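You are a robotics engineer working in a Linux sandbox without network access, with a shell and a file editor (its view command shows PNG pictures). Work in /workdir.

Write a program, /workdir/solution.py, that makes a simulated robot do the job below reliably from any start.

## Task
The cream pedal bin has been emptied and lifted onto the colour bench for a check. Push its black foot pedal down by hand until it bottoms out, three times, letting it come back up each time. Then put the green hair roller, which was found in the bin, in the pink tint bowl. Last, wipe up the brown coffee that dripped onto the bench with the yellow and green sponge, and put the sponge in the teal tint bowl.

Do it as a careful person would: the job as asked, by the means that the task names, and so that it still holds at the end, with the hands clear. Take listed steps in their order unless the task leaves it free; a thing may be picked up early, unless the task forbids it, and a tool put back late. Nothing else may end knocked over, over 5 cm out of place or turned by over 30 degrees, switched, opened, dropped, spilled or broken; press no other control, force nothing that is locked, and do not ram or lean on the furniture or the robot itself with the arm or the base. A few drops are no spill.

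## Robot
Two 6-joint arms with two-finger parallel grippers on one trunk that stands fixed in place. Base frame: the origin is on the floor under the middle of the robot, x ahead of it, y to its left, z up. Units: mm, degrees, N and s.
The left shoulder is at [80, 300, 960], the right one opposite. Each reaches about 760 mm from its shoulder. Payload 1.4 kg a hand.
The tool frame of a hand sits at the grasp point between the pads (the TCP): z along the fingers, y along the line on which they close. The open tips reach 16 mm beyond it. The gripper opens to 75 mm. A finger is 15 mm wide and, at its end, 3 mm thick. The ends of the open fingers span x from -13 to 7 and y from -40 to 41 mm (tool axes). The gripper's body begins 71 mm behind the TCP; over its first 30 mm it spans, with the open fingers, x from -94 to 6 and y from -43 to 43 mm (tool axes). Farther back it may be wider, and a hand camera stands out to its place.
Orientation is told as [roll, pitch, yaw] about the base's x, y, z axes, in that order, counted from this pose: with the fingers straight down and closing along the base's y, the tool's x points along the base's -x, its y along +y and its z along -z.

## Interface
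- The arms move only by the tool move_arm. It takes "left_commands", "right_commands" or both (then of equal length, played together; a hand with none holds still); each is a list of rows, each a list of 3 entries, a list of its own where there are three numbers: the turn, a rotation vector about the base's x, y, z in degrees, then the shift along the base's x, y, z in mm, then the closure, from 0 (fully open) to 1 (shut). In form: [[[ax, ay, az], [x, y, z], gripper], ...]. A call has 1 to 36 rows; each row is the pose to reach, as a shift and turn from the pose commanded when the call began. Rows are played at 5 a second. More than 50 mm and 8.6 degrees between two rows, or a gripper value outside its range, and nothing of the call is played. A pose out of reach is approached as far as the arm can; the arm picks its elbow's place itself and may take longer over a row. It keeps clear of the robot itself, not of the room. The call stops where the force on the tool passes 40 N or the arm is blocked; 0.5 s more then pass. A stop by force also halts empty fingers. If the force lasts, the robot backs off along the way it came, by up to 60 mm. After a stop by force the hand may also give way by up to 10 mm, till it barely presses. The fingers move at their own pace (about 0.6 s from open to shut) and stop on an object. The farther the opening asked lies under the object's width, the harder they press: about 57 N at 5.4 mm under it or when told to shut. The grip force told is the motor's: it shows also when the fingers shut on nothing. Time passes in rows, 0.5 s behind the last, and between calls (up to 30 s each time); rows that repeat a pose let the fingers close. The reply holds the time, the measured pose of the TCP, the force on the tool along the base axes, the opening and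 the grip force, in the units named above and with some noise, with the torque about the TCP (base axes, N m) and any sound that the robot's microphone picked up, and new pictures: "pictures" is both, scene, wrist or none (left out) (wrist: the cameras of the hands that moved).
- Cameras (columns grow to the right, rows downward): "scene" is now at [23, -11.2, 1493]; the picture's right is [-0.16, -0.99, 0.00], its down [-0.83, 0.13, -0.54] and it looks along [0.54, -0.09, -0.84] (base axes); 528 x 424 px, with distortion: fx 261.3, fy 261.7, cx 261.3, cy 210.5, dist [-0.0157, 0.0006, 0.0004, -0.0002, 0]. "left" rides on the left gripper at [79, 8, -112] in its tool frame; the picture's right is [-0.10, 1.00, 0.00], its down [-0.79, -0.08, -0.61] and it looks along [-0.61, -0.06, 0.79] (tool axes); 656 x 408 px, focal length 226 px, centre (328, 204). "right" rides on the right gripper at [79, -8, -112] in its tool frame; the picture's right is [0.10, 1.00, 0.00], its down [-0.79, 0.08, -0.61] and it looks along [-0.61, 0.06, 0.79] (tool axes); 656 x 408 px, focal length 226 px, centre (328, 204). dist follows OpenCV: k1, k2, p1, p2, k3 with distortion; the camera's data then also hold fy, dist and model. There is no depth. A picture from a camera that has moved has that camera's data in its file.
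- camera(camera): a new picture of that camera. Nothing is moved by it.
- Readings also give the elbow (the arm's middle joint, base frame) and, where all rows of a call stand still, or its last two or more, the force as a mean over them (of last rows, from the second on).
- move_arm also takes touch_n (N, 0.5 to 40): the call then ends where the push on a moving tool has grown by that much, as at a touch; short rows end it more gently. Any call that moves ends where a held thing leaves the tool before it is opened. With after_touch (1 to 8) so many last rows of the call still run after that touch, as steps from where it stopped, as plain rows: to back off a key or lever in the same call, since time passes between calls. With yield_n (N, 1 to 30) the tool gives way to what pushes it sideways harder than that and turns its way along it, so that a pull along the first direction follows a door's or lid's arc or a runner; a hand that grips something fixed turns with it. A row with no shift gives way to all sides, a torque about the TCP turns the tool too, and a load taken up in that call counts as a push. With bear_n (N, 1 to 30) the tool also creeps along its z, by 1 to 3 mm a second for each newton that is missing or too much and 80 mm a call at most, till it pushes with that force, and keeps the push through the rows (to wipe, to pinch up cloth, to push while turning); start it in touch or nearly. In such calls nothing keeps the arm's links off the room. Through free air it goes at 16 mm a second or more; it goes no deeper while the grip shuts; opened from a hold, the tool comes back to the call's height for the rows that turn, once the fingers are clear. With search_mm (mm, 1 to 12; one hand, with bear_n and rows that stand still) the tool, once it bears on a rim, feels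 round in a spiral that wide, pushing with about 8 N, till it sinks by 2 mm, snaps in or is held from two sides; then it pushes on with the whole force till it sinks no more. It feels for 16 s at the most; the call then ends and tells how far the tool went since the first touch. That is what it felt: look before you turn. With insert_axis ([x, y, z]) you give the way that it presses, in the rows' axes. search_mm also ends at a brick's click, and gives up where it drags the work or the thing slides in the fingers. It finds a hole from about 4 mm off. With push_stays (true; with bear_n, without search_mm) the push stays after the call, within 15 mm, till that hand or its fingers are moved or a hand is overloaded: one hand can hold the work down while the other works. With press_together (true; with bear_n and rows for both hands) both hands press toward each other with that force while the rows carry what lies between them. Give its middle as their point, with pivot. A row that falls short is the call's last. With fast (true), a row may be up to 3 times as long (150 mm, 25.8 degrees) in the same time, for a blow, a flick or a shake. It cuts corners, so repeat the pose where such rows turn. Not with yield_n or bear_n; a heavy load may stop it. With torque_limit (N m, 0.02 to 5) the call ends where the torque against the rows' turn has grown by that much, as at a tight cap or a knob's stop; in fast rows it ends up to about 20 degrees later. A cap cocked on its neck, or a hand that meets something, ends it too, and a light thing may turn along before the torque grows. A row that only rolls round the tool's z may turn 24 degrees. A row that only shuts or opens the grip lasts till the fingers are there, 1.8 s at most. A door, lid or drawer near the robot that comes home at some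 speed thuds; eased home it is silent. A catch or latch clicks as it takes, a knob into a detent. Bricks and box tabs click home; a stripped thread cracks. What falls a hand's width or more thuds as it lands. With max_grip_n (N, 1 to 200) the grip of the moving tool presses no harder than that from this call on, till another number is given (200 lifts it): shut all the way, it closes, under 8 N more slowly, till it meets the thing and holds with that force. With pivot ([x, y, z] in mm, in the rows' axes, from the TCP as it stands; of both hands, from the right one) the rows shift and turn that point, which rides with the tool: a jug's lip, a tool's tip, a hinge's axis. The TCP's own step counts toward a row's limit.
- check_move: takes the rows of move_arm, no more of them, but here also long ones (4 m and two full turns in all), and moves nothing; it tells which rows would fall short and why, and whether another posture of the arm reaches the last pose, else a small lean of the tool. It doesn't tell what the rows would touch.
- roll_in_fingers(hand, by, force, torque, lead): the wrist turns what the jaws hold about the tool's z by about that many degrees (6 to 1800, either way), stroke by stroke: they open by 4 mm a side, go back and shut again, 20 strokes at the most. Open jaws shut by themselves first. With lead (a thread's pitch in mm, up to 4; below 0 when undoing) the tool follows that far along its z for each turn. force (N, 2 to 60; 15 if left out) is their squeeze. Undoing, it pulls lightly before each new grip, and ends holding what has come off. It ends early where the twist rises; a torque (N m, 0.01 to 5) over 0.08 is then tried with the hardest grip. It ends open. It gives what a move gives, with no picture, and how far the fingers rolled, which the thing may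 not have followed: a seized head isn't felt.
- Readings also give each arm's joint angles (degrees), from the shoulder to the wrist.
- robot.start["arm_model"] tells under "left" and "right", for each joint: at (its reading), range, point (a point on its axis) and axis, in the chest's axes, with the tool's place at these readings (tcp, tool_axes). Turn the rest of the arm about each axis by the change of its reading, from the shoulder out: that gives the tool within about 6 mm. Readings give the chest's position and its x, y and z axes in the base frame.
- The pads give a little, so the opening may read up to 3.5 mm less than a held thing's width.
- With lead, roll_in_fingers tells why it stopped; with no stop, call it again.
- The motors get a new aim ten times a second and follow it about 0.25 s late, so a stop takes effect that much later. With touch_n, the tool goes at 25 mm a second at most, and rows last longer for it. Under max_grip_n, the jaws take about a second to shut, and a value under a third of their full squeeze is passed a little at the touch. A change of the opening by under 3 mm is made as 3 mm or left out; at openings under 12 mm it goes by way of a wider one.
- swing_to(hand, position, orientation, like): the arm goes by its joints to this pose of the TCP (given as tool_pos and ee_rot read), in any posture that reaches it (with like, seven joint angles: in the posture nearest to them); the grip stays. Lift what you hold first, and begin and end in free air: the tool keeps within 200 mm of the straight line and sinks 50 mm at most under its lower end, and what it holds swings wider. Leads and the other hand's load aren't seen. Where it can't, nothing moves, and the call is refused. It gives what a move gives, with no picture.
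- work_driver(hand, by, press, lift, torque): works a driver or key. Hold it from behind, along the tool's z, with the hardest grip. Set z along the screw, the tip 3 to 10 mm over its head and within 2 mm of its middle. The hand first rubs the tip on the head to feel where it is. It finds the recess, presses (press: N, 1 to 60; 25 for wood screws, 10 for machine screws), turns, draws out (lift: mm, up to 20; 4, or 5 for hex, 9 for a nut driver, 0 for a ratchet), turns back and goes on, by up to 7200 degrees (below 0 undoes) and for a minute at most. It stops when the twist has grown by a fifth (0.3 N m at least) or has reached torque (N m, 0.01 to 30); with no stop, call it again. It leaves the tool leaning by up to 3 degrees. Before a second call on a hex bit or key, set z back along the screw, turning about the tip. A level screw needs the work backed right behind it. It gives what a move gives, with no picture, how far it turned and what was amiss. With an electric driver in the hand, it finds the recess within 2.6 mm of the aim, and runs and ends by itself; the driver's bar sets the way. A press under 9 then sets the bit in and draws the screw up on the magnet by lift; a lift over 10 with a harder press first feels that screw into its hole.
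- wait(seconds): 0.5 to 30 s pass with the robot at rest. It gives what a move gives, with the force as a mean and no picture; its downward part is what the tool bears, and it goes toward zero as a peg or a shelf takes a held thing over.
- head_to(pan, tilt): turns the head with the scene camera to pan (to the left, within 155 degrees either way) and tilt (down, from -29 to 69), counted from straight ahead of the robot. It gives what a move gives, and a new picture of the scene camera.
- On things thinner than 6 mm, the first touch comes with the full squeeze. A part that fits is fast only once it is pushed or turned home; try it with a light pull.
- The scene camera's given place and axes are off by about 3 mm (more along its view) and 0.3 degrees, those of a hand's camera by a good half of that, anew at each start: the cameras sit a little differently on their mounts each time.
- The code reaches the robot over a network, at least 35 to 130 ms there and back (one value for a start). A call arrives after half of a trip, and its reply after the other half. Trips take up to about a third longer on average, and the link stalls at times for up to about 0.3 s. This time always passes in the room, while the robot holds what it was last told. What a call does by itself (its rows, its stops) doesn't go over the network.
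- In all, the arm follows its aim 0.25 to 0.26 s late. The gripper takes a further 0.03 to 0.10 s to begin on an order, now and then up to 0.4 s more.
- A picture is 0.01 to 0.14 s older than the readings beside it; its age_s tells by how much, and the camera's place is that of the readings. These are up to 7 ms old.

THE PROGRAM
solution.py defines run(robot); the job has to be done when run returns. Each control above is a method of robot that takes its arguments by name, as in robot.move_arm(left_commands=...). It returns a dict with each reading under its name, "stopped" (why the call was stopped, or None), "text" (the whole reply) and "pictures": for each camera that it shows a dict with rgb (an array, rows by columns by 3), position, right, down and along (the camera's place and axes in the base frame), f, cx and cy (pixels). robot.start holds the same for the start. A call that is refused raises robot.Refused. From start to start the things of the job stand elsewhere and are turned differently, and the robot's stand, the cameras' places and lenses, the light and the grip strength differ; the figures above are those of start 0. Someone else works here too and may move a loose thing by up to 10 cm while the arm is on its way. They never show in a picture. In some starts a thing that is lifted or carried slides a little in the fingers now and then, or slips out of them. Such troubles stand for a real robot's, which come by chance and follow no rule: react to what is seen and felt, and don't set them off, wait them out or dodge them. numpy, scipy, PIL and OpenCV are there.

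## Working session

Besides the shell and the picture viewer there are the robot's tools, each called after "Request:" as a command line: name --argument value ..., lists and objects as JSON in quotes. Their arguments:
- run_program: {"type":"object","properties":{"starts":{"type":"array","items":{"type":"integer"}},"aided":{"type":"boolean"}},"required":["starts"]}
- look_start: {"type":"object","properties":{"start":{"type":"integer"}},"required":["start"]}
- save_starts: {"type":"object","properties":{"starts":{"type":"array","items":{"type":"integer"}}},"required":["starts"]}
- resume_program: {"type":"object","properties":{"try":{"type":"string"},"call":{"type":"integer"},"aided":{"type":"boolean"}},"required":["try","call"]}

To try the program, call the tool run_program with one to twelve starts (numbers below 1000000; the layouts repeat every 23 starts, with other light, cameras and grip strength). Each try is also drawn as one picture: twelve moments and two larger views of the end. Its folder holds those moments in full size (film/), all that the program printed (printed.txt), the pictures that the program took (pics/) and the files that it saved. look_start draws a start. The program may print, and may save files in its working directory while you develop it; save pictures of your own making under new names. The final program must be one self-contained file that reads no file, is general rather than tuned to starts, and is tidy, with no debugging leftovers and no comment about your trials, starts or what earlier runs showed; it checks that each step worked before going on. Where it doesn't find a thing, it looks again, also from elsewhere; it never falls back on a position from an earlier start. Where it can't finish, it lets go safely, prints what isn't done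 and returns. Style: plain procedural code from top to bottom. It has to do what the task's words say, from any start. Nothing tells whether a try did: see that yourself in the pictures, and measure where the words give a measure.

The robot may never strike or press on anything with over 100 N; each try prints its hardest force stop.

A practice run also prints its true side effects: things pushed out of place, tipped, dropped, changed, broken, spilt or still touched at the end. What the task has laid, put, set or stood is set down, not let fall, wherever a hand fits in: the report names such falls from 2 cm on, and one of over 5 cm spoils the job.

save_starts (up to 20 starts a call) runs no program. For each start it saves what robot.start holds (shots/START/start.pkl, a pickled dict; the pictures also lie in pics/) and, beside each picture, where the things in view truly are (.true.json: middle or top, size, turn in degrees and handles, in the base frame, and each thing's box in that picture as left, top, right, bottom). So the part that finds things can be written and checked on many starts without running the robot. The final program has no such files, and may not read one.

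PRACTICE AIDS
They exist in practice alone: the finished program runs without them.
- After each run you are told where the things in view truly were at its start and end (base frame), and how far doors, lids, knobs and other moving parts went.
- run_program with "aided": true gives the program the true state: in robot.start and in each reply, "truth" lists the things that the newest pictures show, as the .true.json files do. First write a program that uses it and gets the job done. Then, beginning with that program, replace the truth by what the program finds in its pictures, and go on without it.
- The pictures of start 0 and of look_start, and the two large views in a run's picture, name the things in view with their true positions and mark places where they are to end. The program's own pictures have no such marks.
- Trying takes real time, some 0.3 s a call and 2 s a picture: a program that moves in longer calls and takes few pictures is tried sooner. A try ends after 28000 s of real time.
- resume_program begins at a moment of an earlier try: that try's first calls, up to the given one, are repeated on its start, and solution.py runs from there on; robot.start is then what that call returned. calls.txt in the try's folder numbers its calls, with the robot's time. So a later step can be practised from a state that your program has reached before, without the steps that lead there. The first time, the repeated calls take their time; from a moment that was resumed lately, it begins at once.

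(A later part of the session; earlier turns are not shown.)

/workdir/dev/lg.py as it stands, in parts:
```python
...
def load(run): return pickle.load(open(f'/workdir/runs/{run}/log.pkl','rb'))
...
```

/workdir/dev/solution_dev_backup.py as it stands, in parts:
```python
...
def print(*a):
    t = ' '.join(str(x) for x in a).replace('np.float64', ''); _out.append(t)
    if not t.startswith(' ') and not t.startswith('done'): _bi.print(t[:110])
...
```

View /workdir/dev/end0.png

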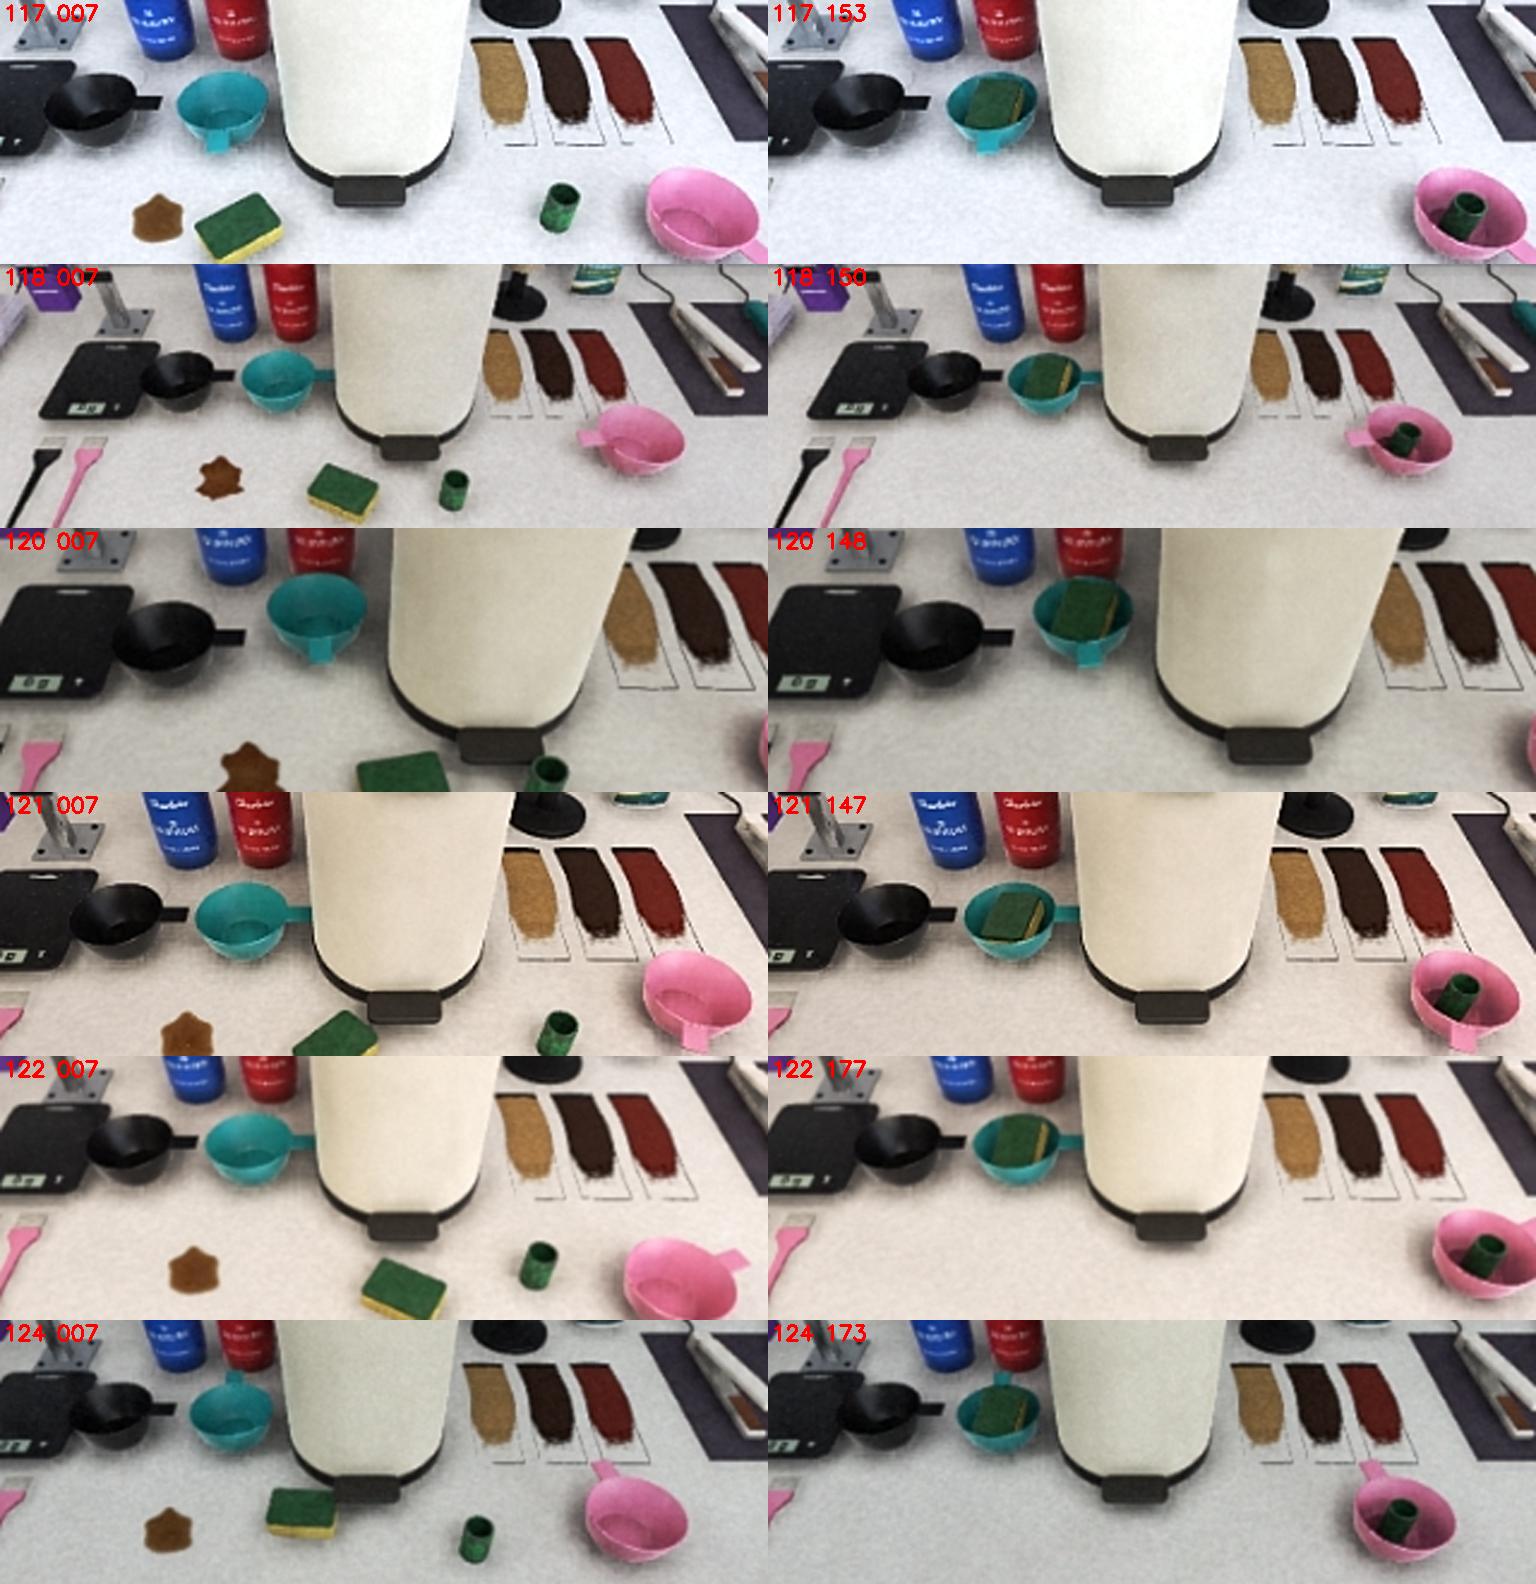

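View /workdir/dev/end1.png

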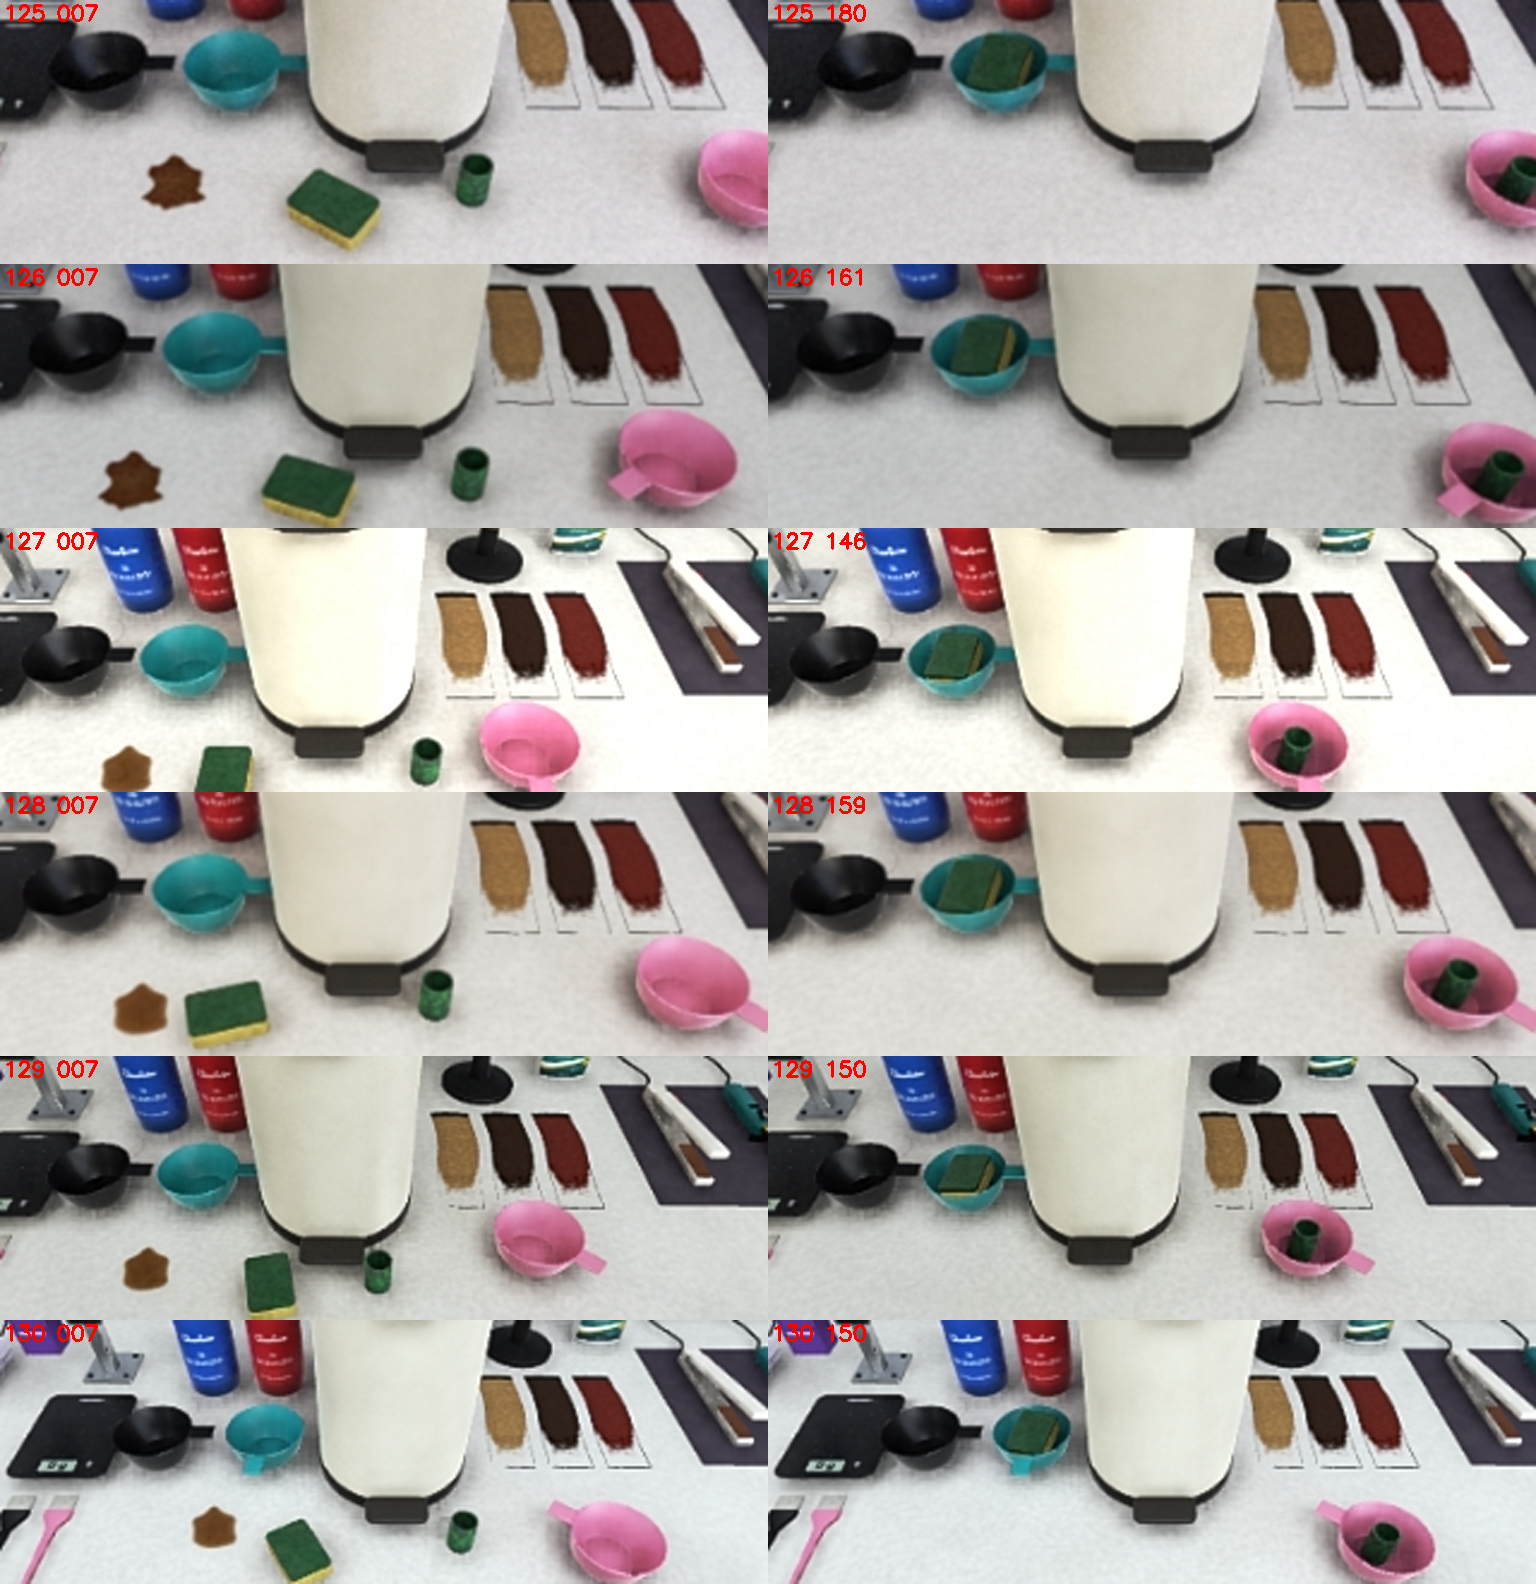

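```bash
cd /workdir && python - <<'EOF'
import cv2,numpy as np,glob
rows=[]
for s in (120,121,127):
    sc=sorted(glob.glob(f'runs/031_start{s}/pics/*_scene.png')); pair=[]
    for f in (sc[2],sc[-1]):
        im=cv2.imread(f)[140:290,110:510]; im=cv2.resize(im,None,fx=1.9,fy=1.9,interpolation=cv2.INTER_CUBIC)
        cv2.putText(im,f'{s} '+f.split('/')[-1][:3],(3,20),0,.7,(0,0,255),2); pair.append(im)
    rows.append(np.hstack(pair))
cv2.imwrite('dev/end2.png',np.vstack(rows))
EOF
for s in 121 122 126; do echo == $s; ls runs/031_start$s/pics | grep png | tr '\n' ' '; echo; cat runs/031_start$s/printed.txt; done; tail -32 runs/031_start121/calls.txt | tr '\n' ';'; echo; tail -32 runs/031_start126/calls.txt | tr '\n' ';'
```

```text
== 121
000_left.png 000_right.png 000_scene.png 006_scene.png 007_scene.png 008_scene.png 011_scene.png 012_left.png 016_left.png 017_scene.png 035_scene.png 049_scene.png 064_scene.png 069_scene.png 071_scene.png 072_right.png 074_right.png 075_scene.png 077_right.png 079_right.png 083_right.png 084_right.png 086_right.png 089_right.png 096_right.png 098_scene.png 099_scene.png 101_scene.png 102_left.png 104_left.png 105_scene.png 107_left.png 111_left.png 130_scene.png 131_left.png 133_left.png 136_left.png 144_left.png 146_scene.png 147_scene.png 
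left arm: stopped in row 4 (left hand): the held thing left the tool; the commanded pose is now the measured one
done: press the pedal three times
done: put the roller in the pink bowl
done: wipe up the coffee
done: put the sponge in the teal bowl
== 122
000_left.png 000_right.png 000_scene.png 006_scene.png 007_scene.png 008_scene.png 011_scene.png 012_right.png 016_right.png 017_scene.png 037_scene.png 052_scene.png 068_scene.png 073_scene.png 075_scene.png 078_scene.png 080_scene.png 081_right.png 083_right.png 084_scene.png 086_right.png 090_right.png 091_right.png 093_right.png 095_right.png 102_right.png 105_scene.png 106_scene.png 108_scene.png 109_right.png 111_right.png 112_scene.png 114_right.png 118_right.png 127_right.png 129_scene.png 131_scene.png 132_left.png 134_left.png 135_scene.png 137_left.png 140_left.png 159_scene.png 160_left.png 162_left.png 164_left.png 174_left.png 176_scene.png 177_scene.png 
something near the hand has been moved
done: press the pedal three times
done: put the roller in the pink bowl
done: wipe up the coffee
done: put the sponge in the teal bowl
== 126
000_left.png 000_right.png 000_scene.png 006_scene.png 007_scene.png 008_scene.png 011_scene.png 012_left.png 016_left.png 017_scene.png 036_scene.png 050_scene.png 064_scene.png 069_scene.png 071_scene.png 074_scene.png 076_scene.png 077_right.png 079_right.png 080_scene.png 082_right.png 084_right.png 088_right.png 089_right.png 091_right.png 093_right.png 100_right.png 103_scene.png 104_scene.png 106_scene.png 107_left.png 110_left.png 111_scene.png 113_left.png 116_left.png 120_left.png 145_scene.png 146_left.png 148_left.png 150_left.png 158_left.png 160_scene.png 161_scene.png 
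something near the hand has been moved
left arm: stopped in row 26 (left hand): the held thing left the tool; the commanded pose is now the measured one
done: press the pedal three times
done: put the roller in the pink bowl
done: wipe up the coffee
done: put the sponge in the teal bowl
93 173.4 s camera;94 177.0 s move_arm;95 178.7 s move_arm;96 180.6 s move_arm;97 188.5 s move_arm;98 196.4 s move_arm;99 198.5 s move_arm;100 199.8 s move_arm;101 201.5 s move_arm;102 203.4 s move_arm;103 211.3 s move_arm;104 219.2 s move_arm;105 220.6 s move_arm;106 223.3 s move_arm;107 225.2 s move_arm;108 225.4 s camera;109 225.6 s camera;110 229.0 s move_arm;111 229.2 s camera;112 231.5 s move_arm;113 232.4 s move_arm;114 232.5 s camera;115 234.8 s move_arm;116 235.7 s move_arm;117 237.0 s move_arm;118 238.9 s move_arm;119 240.4 s move_arm;120 241.9 s move_arm;121 242.1 s camera;122 247.0 s move_arm;123 247.2 s camera;124 248.2 s camera;
107 205.3 s move_arm;108 206.8 s move_arm;109 208.4 s move_arm;110 210.2 s move_arm;111 218.0 s move_arm;112 225.8 s move_arm;113 226.6 s move_arm;114 228.6 s move_arm;115 229.9 s move_arm;116 231.7 s move_arm;117 233.5 s move_arm;118 241.4 s move_arm;119 249.2 s move_arm;120 250.0 s move_arm;121 252.0 s move_arm;122 253.8 s move_arm;123 253.9 s camera;124 254.1 s camera;125 257.7 s move_arm;126 257.8 s camera;127 260.1 s move_arm;128 260.2 s camera;129 262.5 s move_arm;130 263.3 s move_arm;131 264.7 s move_arm;132 266.7 s move_arm;133 268.2 s move_arm;134 269.9 s move_arm;135 270.0 s camera;136 275.0 s move_arm;137 275.1 s camera;138 276.1 s camera;
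```

View /workdir/dev/end2.png

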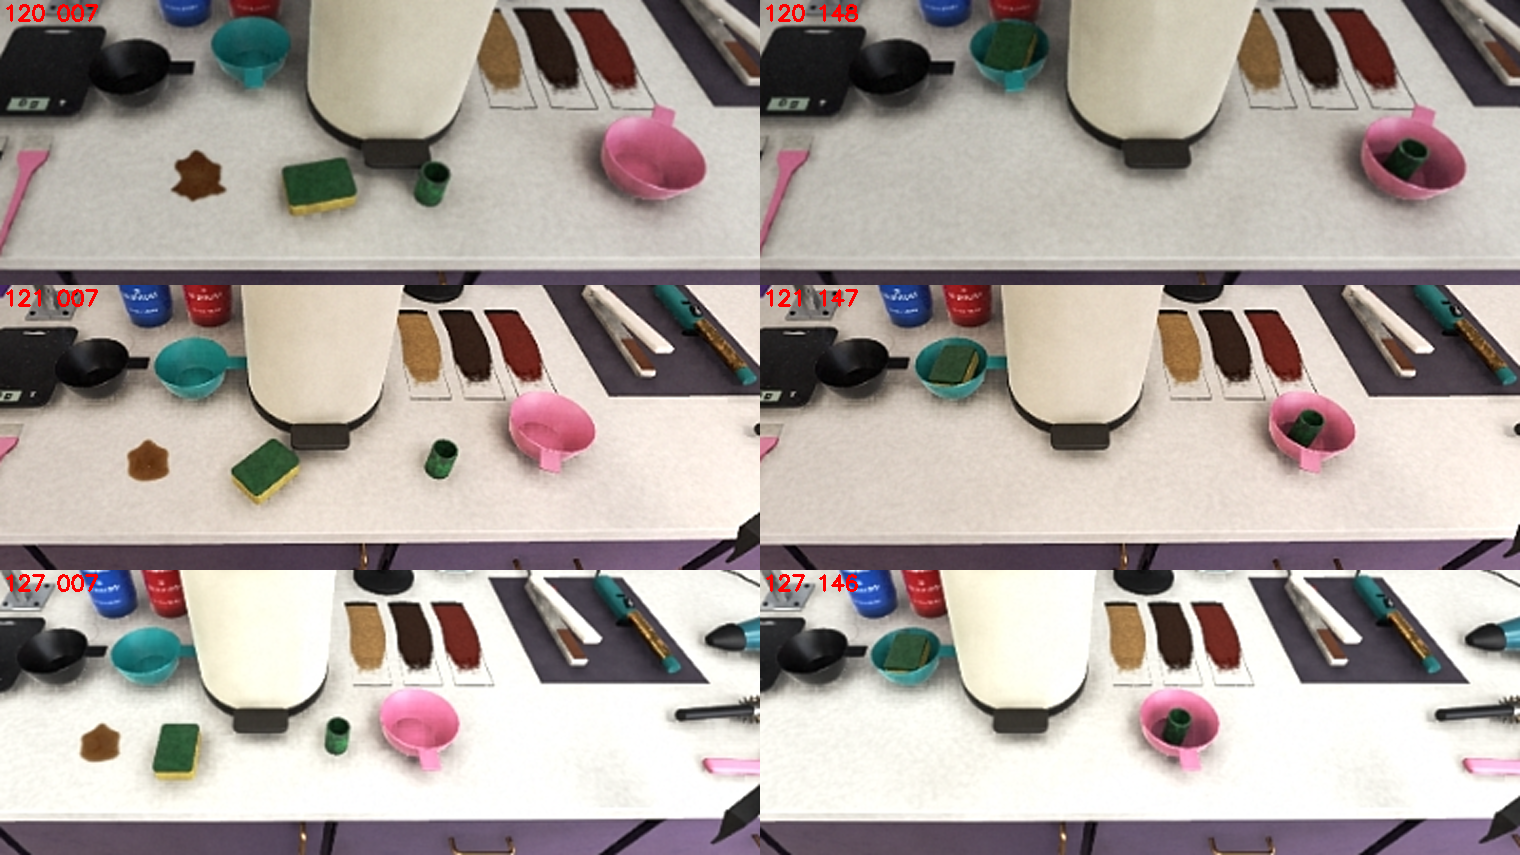

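```bash
cd /workdir && python - <<'EOF'
import cv2,numpy as np,glob
def crop(s,n,box,K):
    im=cv2.imread(f'runs/031_start{s}/pics/{n}.png')
    if box: im=im[box[0]:box[1],box[2]:box[3]]
    im=cv2.resize(im,(400,250),interpolation=cv2.INTER_CUBIC); cv2.putText(im,f'{s} {n}',(3,18),0,.6,(0,0,255),2); return im
a=cv2.imread('runs/031_start127/pics/007_scene.png').astype(float); b=cv2.imread('runs/031_start127/pics/146_scene.png').astype(float)
box=np.s_[200:275,120:240]
def enh(im,l):
    o=cv2.resize(np.clip((cv2.GaussianBlur(im,(0,0),1)[box]-215)*6,0,255).astype(np.uint8),(400,250),interpolation=cv2.INTER_CUBIC); cv2.putText(o,l,(3,18),0,.6,(0,0,255),2); return o
for nm,w in (('patch',np.s_[224:238,155:171]),('below',np.s_[244:256,160:185]),('left',np.s_[225:245,130:145])):
    print(nm,'before',a[w].mean((0,1)).round(1),'after',b[w].mean((0,1)).round(1))
R=(130,290,220,476); L=(120,300,60,348)
rows=[[enh(a,'127 before x6'),enh(b,'127 after x6'),crop(121,'111_left',None,1),crop(121,'131_left',None,1)],
      [crop(122,'073_scene',R,1),crop(122,'075_scene',R,1),crop(122,'078_scene',R,1),crop(122,'105_scene',R,1)],
      [crop(126,'069_scene',R,1),crop(126,'071_scene',R,1),crop(126,'074_scene',R,1),crop(126,'103_scene',R,1)],
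      [crop(126,'120_left',None,1),crop(126,'146_left',None,1),crop(126,'145_scene',L,1),crop(121,'130_scene',L,1)]]
cv2.imwrite('dev/z.png',np.vstack([np.hstack(r) for r in rows]))
EOF
sed -n 92,112p runs/031_start126/calls.txt | tr '\n' ';'
```

```text
patch before [ 44.4  78.7 117.3] after [241.5 249.6 250.7]
below before [243.4 251.6 252.6] after [243.8 251.8 253. ]
left before [242.  249.9 251.2] after [241.5 249.4 250.7]
92 175.6 s move_arm;93 175.7 s camera;94 175.9 s camera;95 178.2 s move_arm;96 178.3 s camera;97 179.2 s move_arm;98 180.0 s move_arm;99 180.1 s camera;100 186.7 s move_arm;101 189.0 s move_arm;102 189.1 s camera;103 193.2 s move_arm;104 194.9 s move_arm;105 196.7 s move_arm;106 202.7 s move_arm;107 205.3 s move_arm;108 206.8 s move_arm;109 208.4 s move_arm;110 210.2 s move_arm;111 218.0 s move_arm;112 225.8 s move_arm;
```

View /workdir/dev/z.png

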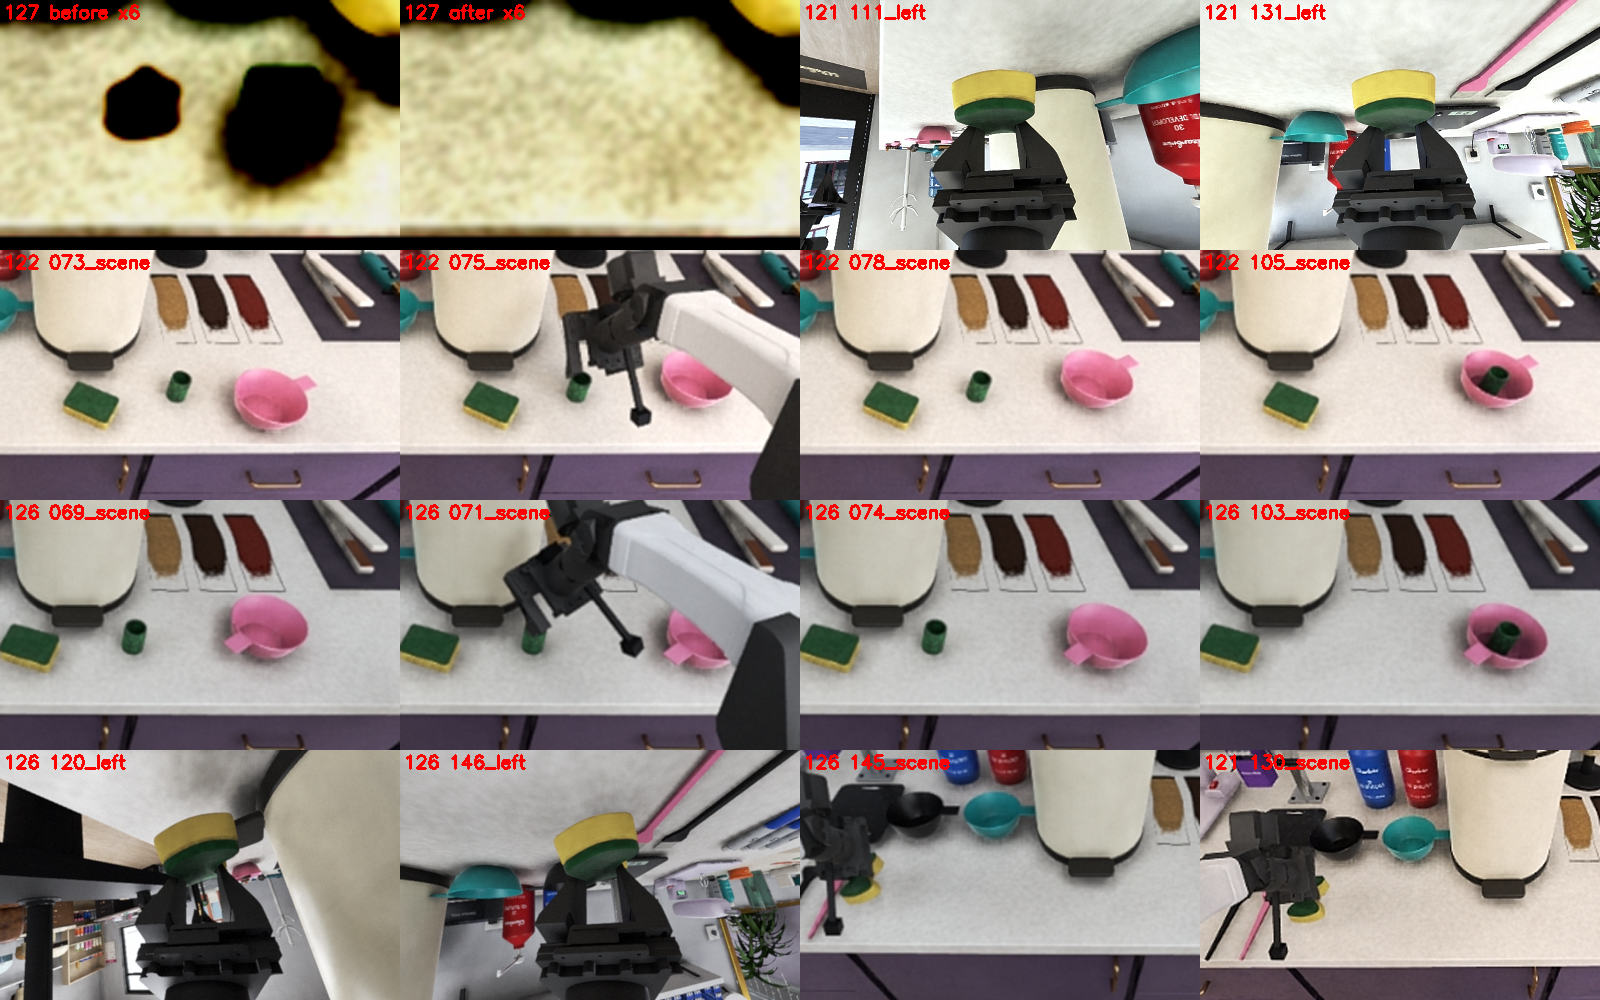

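```bash
cd /workdir && python - <<'EOF'
import pickle,glob
for r in sorted(glob.glob('runs/029_start*')):
    L=pickle.load(open(r+'/log.pkl','rb'))
    a=[t['now'] for e in L for t in (e[2].get('truth') or []) if t['name']=='pedal']
    peaks=[];cur=0;lows=[]
    for v in a:
        if v>0.5: cur=max(cur,v)
        elif cur: peaks.append(cur); lows.append(v); cur=0
    print(r[-3:], 'peaks',peaks,'then',lows,'clicks',sum('click' in e[2]['text'] for e in L if e[0]=='move_arm'))
EOF
for s in 117 118 120 121 122 124 125 126 127 128 129 130; do cmp -s solution.py runs/031_start$s/solution.py && echo -n "$s same; "; done; echo; md5sum solution.py dev/final_v2.py
```

```text
104 peaks [6.5, 6.5, 6.5] then [0.0, 0.0, 0.0] clicks 3
109 peaks [6.5, 6.5, 6.5] then [0.0, 0.0, 0.0] clicks 3
110 peaks [6.5, 6.5, 6.5] then [0.0, 0.0, 0.0] clicks 3
111 peaks [6.5, 6.5, 6.5] then [0.0, -0.0, -0.0] clicks 3
113 peaks [6.5, 6.5, 6.5] then [0.5, 0.0, 0.0] clicks 3
114 peaks [6.5, 6.5, 6.5] then [0.0, 0.0, 0.0] clicks 3
115 peaks [6.5, 6.5, 6.5] then [-0.0, 0.0, 0.5] clicks 3
116 peaks [6.5, 6.5, 6.5] then [-0.0, -0.0, -0.0] clicks 3
117 same; 118 same; 120 same; 121 same; 122 same; 124 same; 125 same; 126 same; 127 same; 128 same; 129 same; 130 same; 
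78e009ecbfa01f1dd15b26474224d05b  solution.py
78e009ecbfa01f1dd15b26474224d05b  dev/final_v2.py
```

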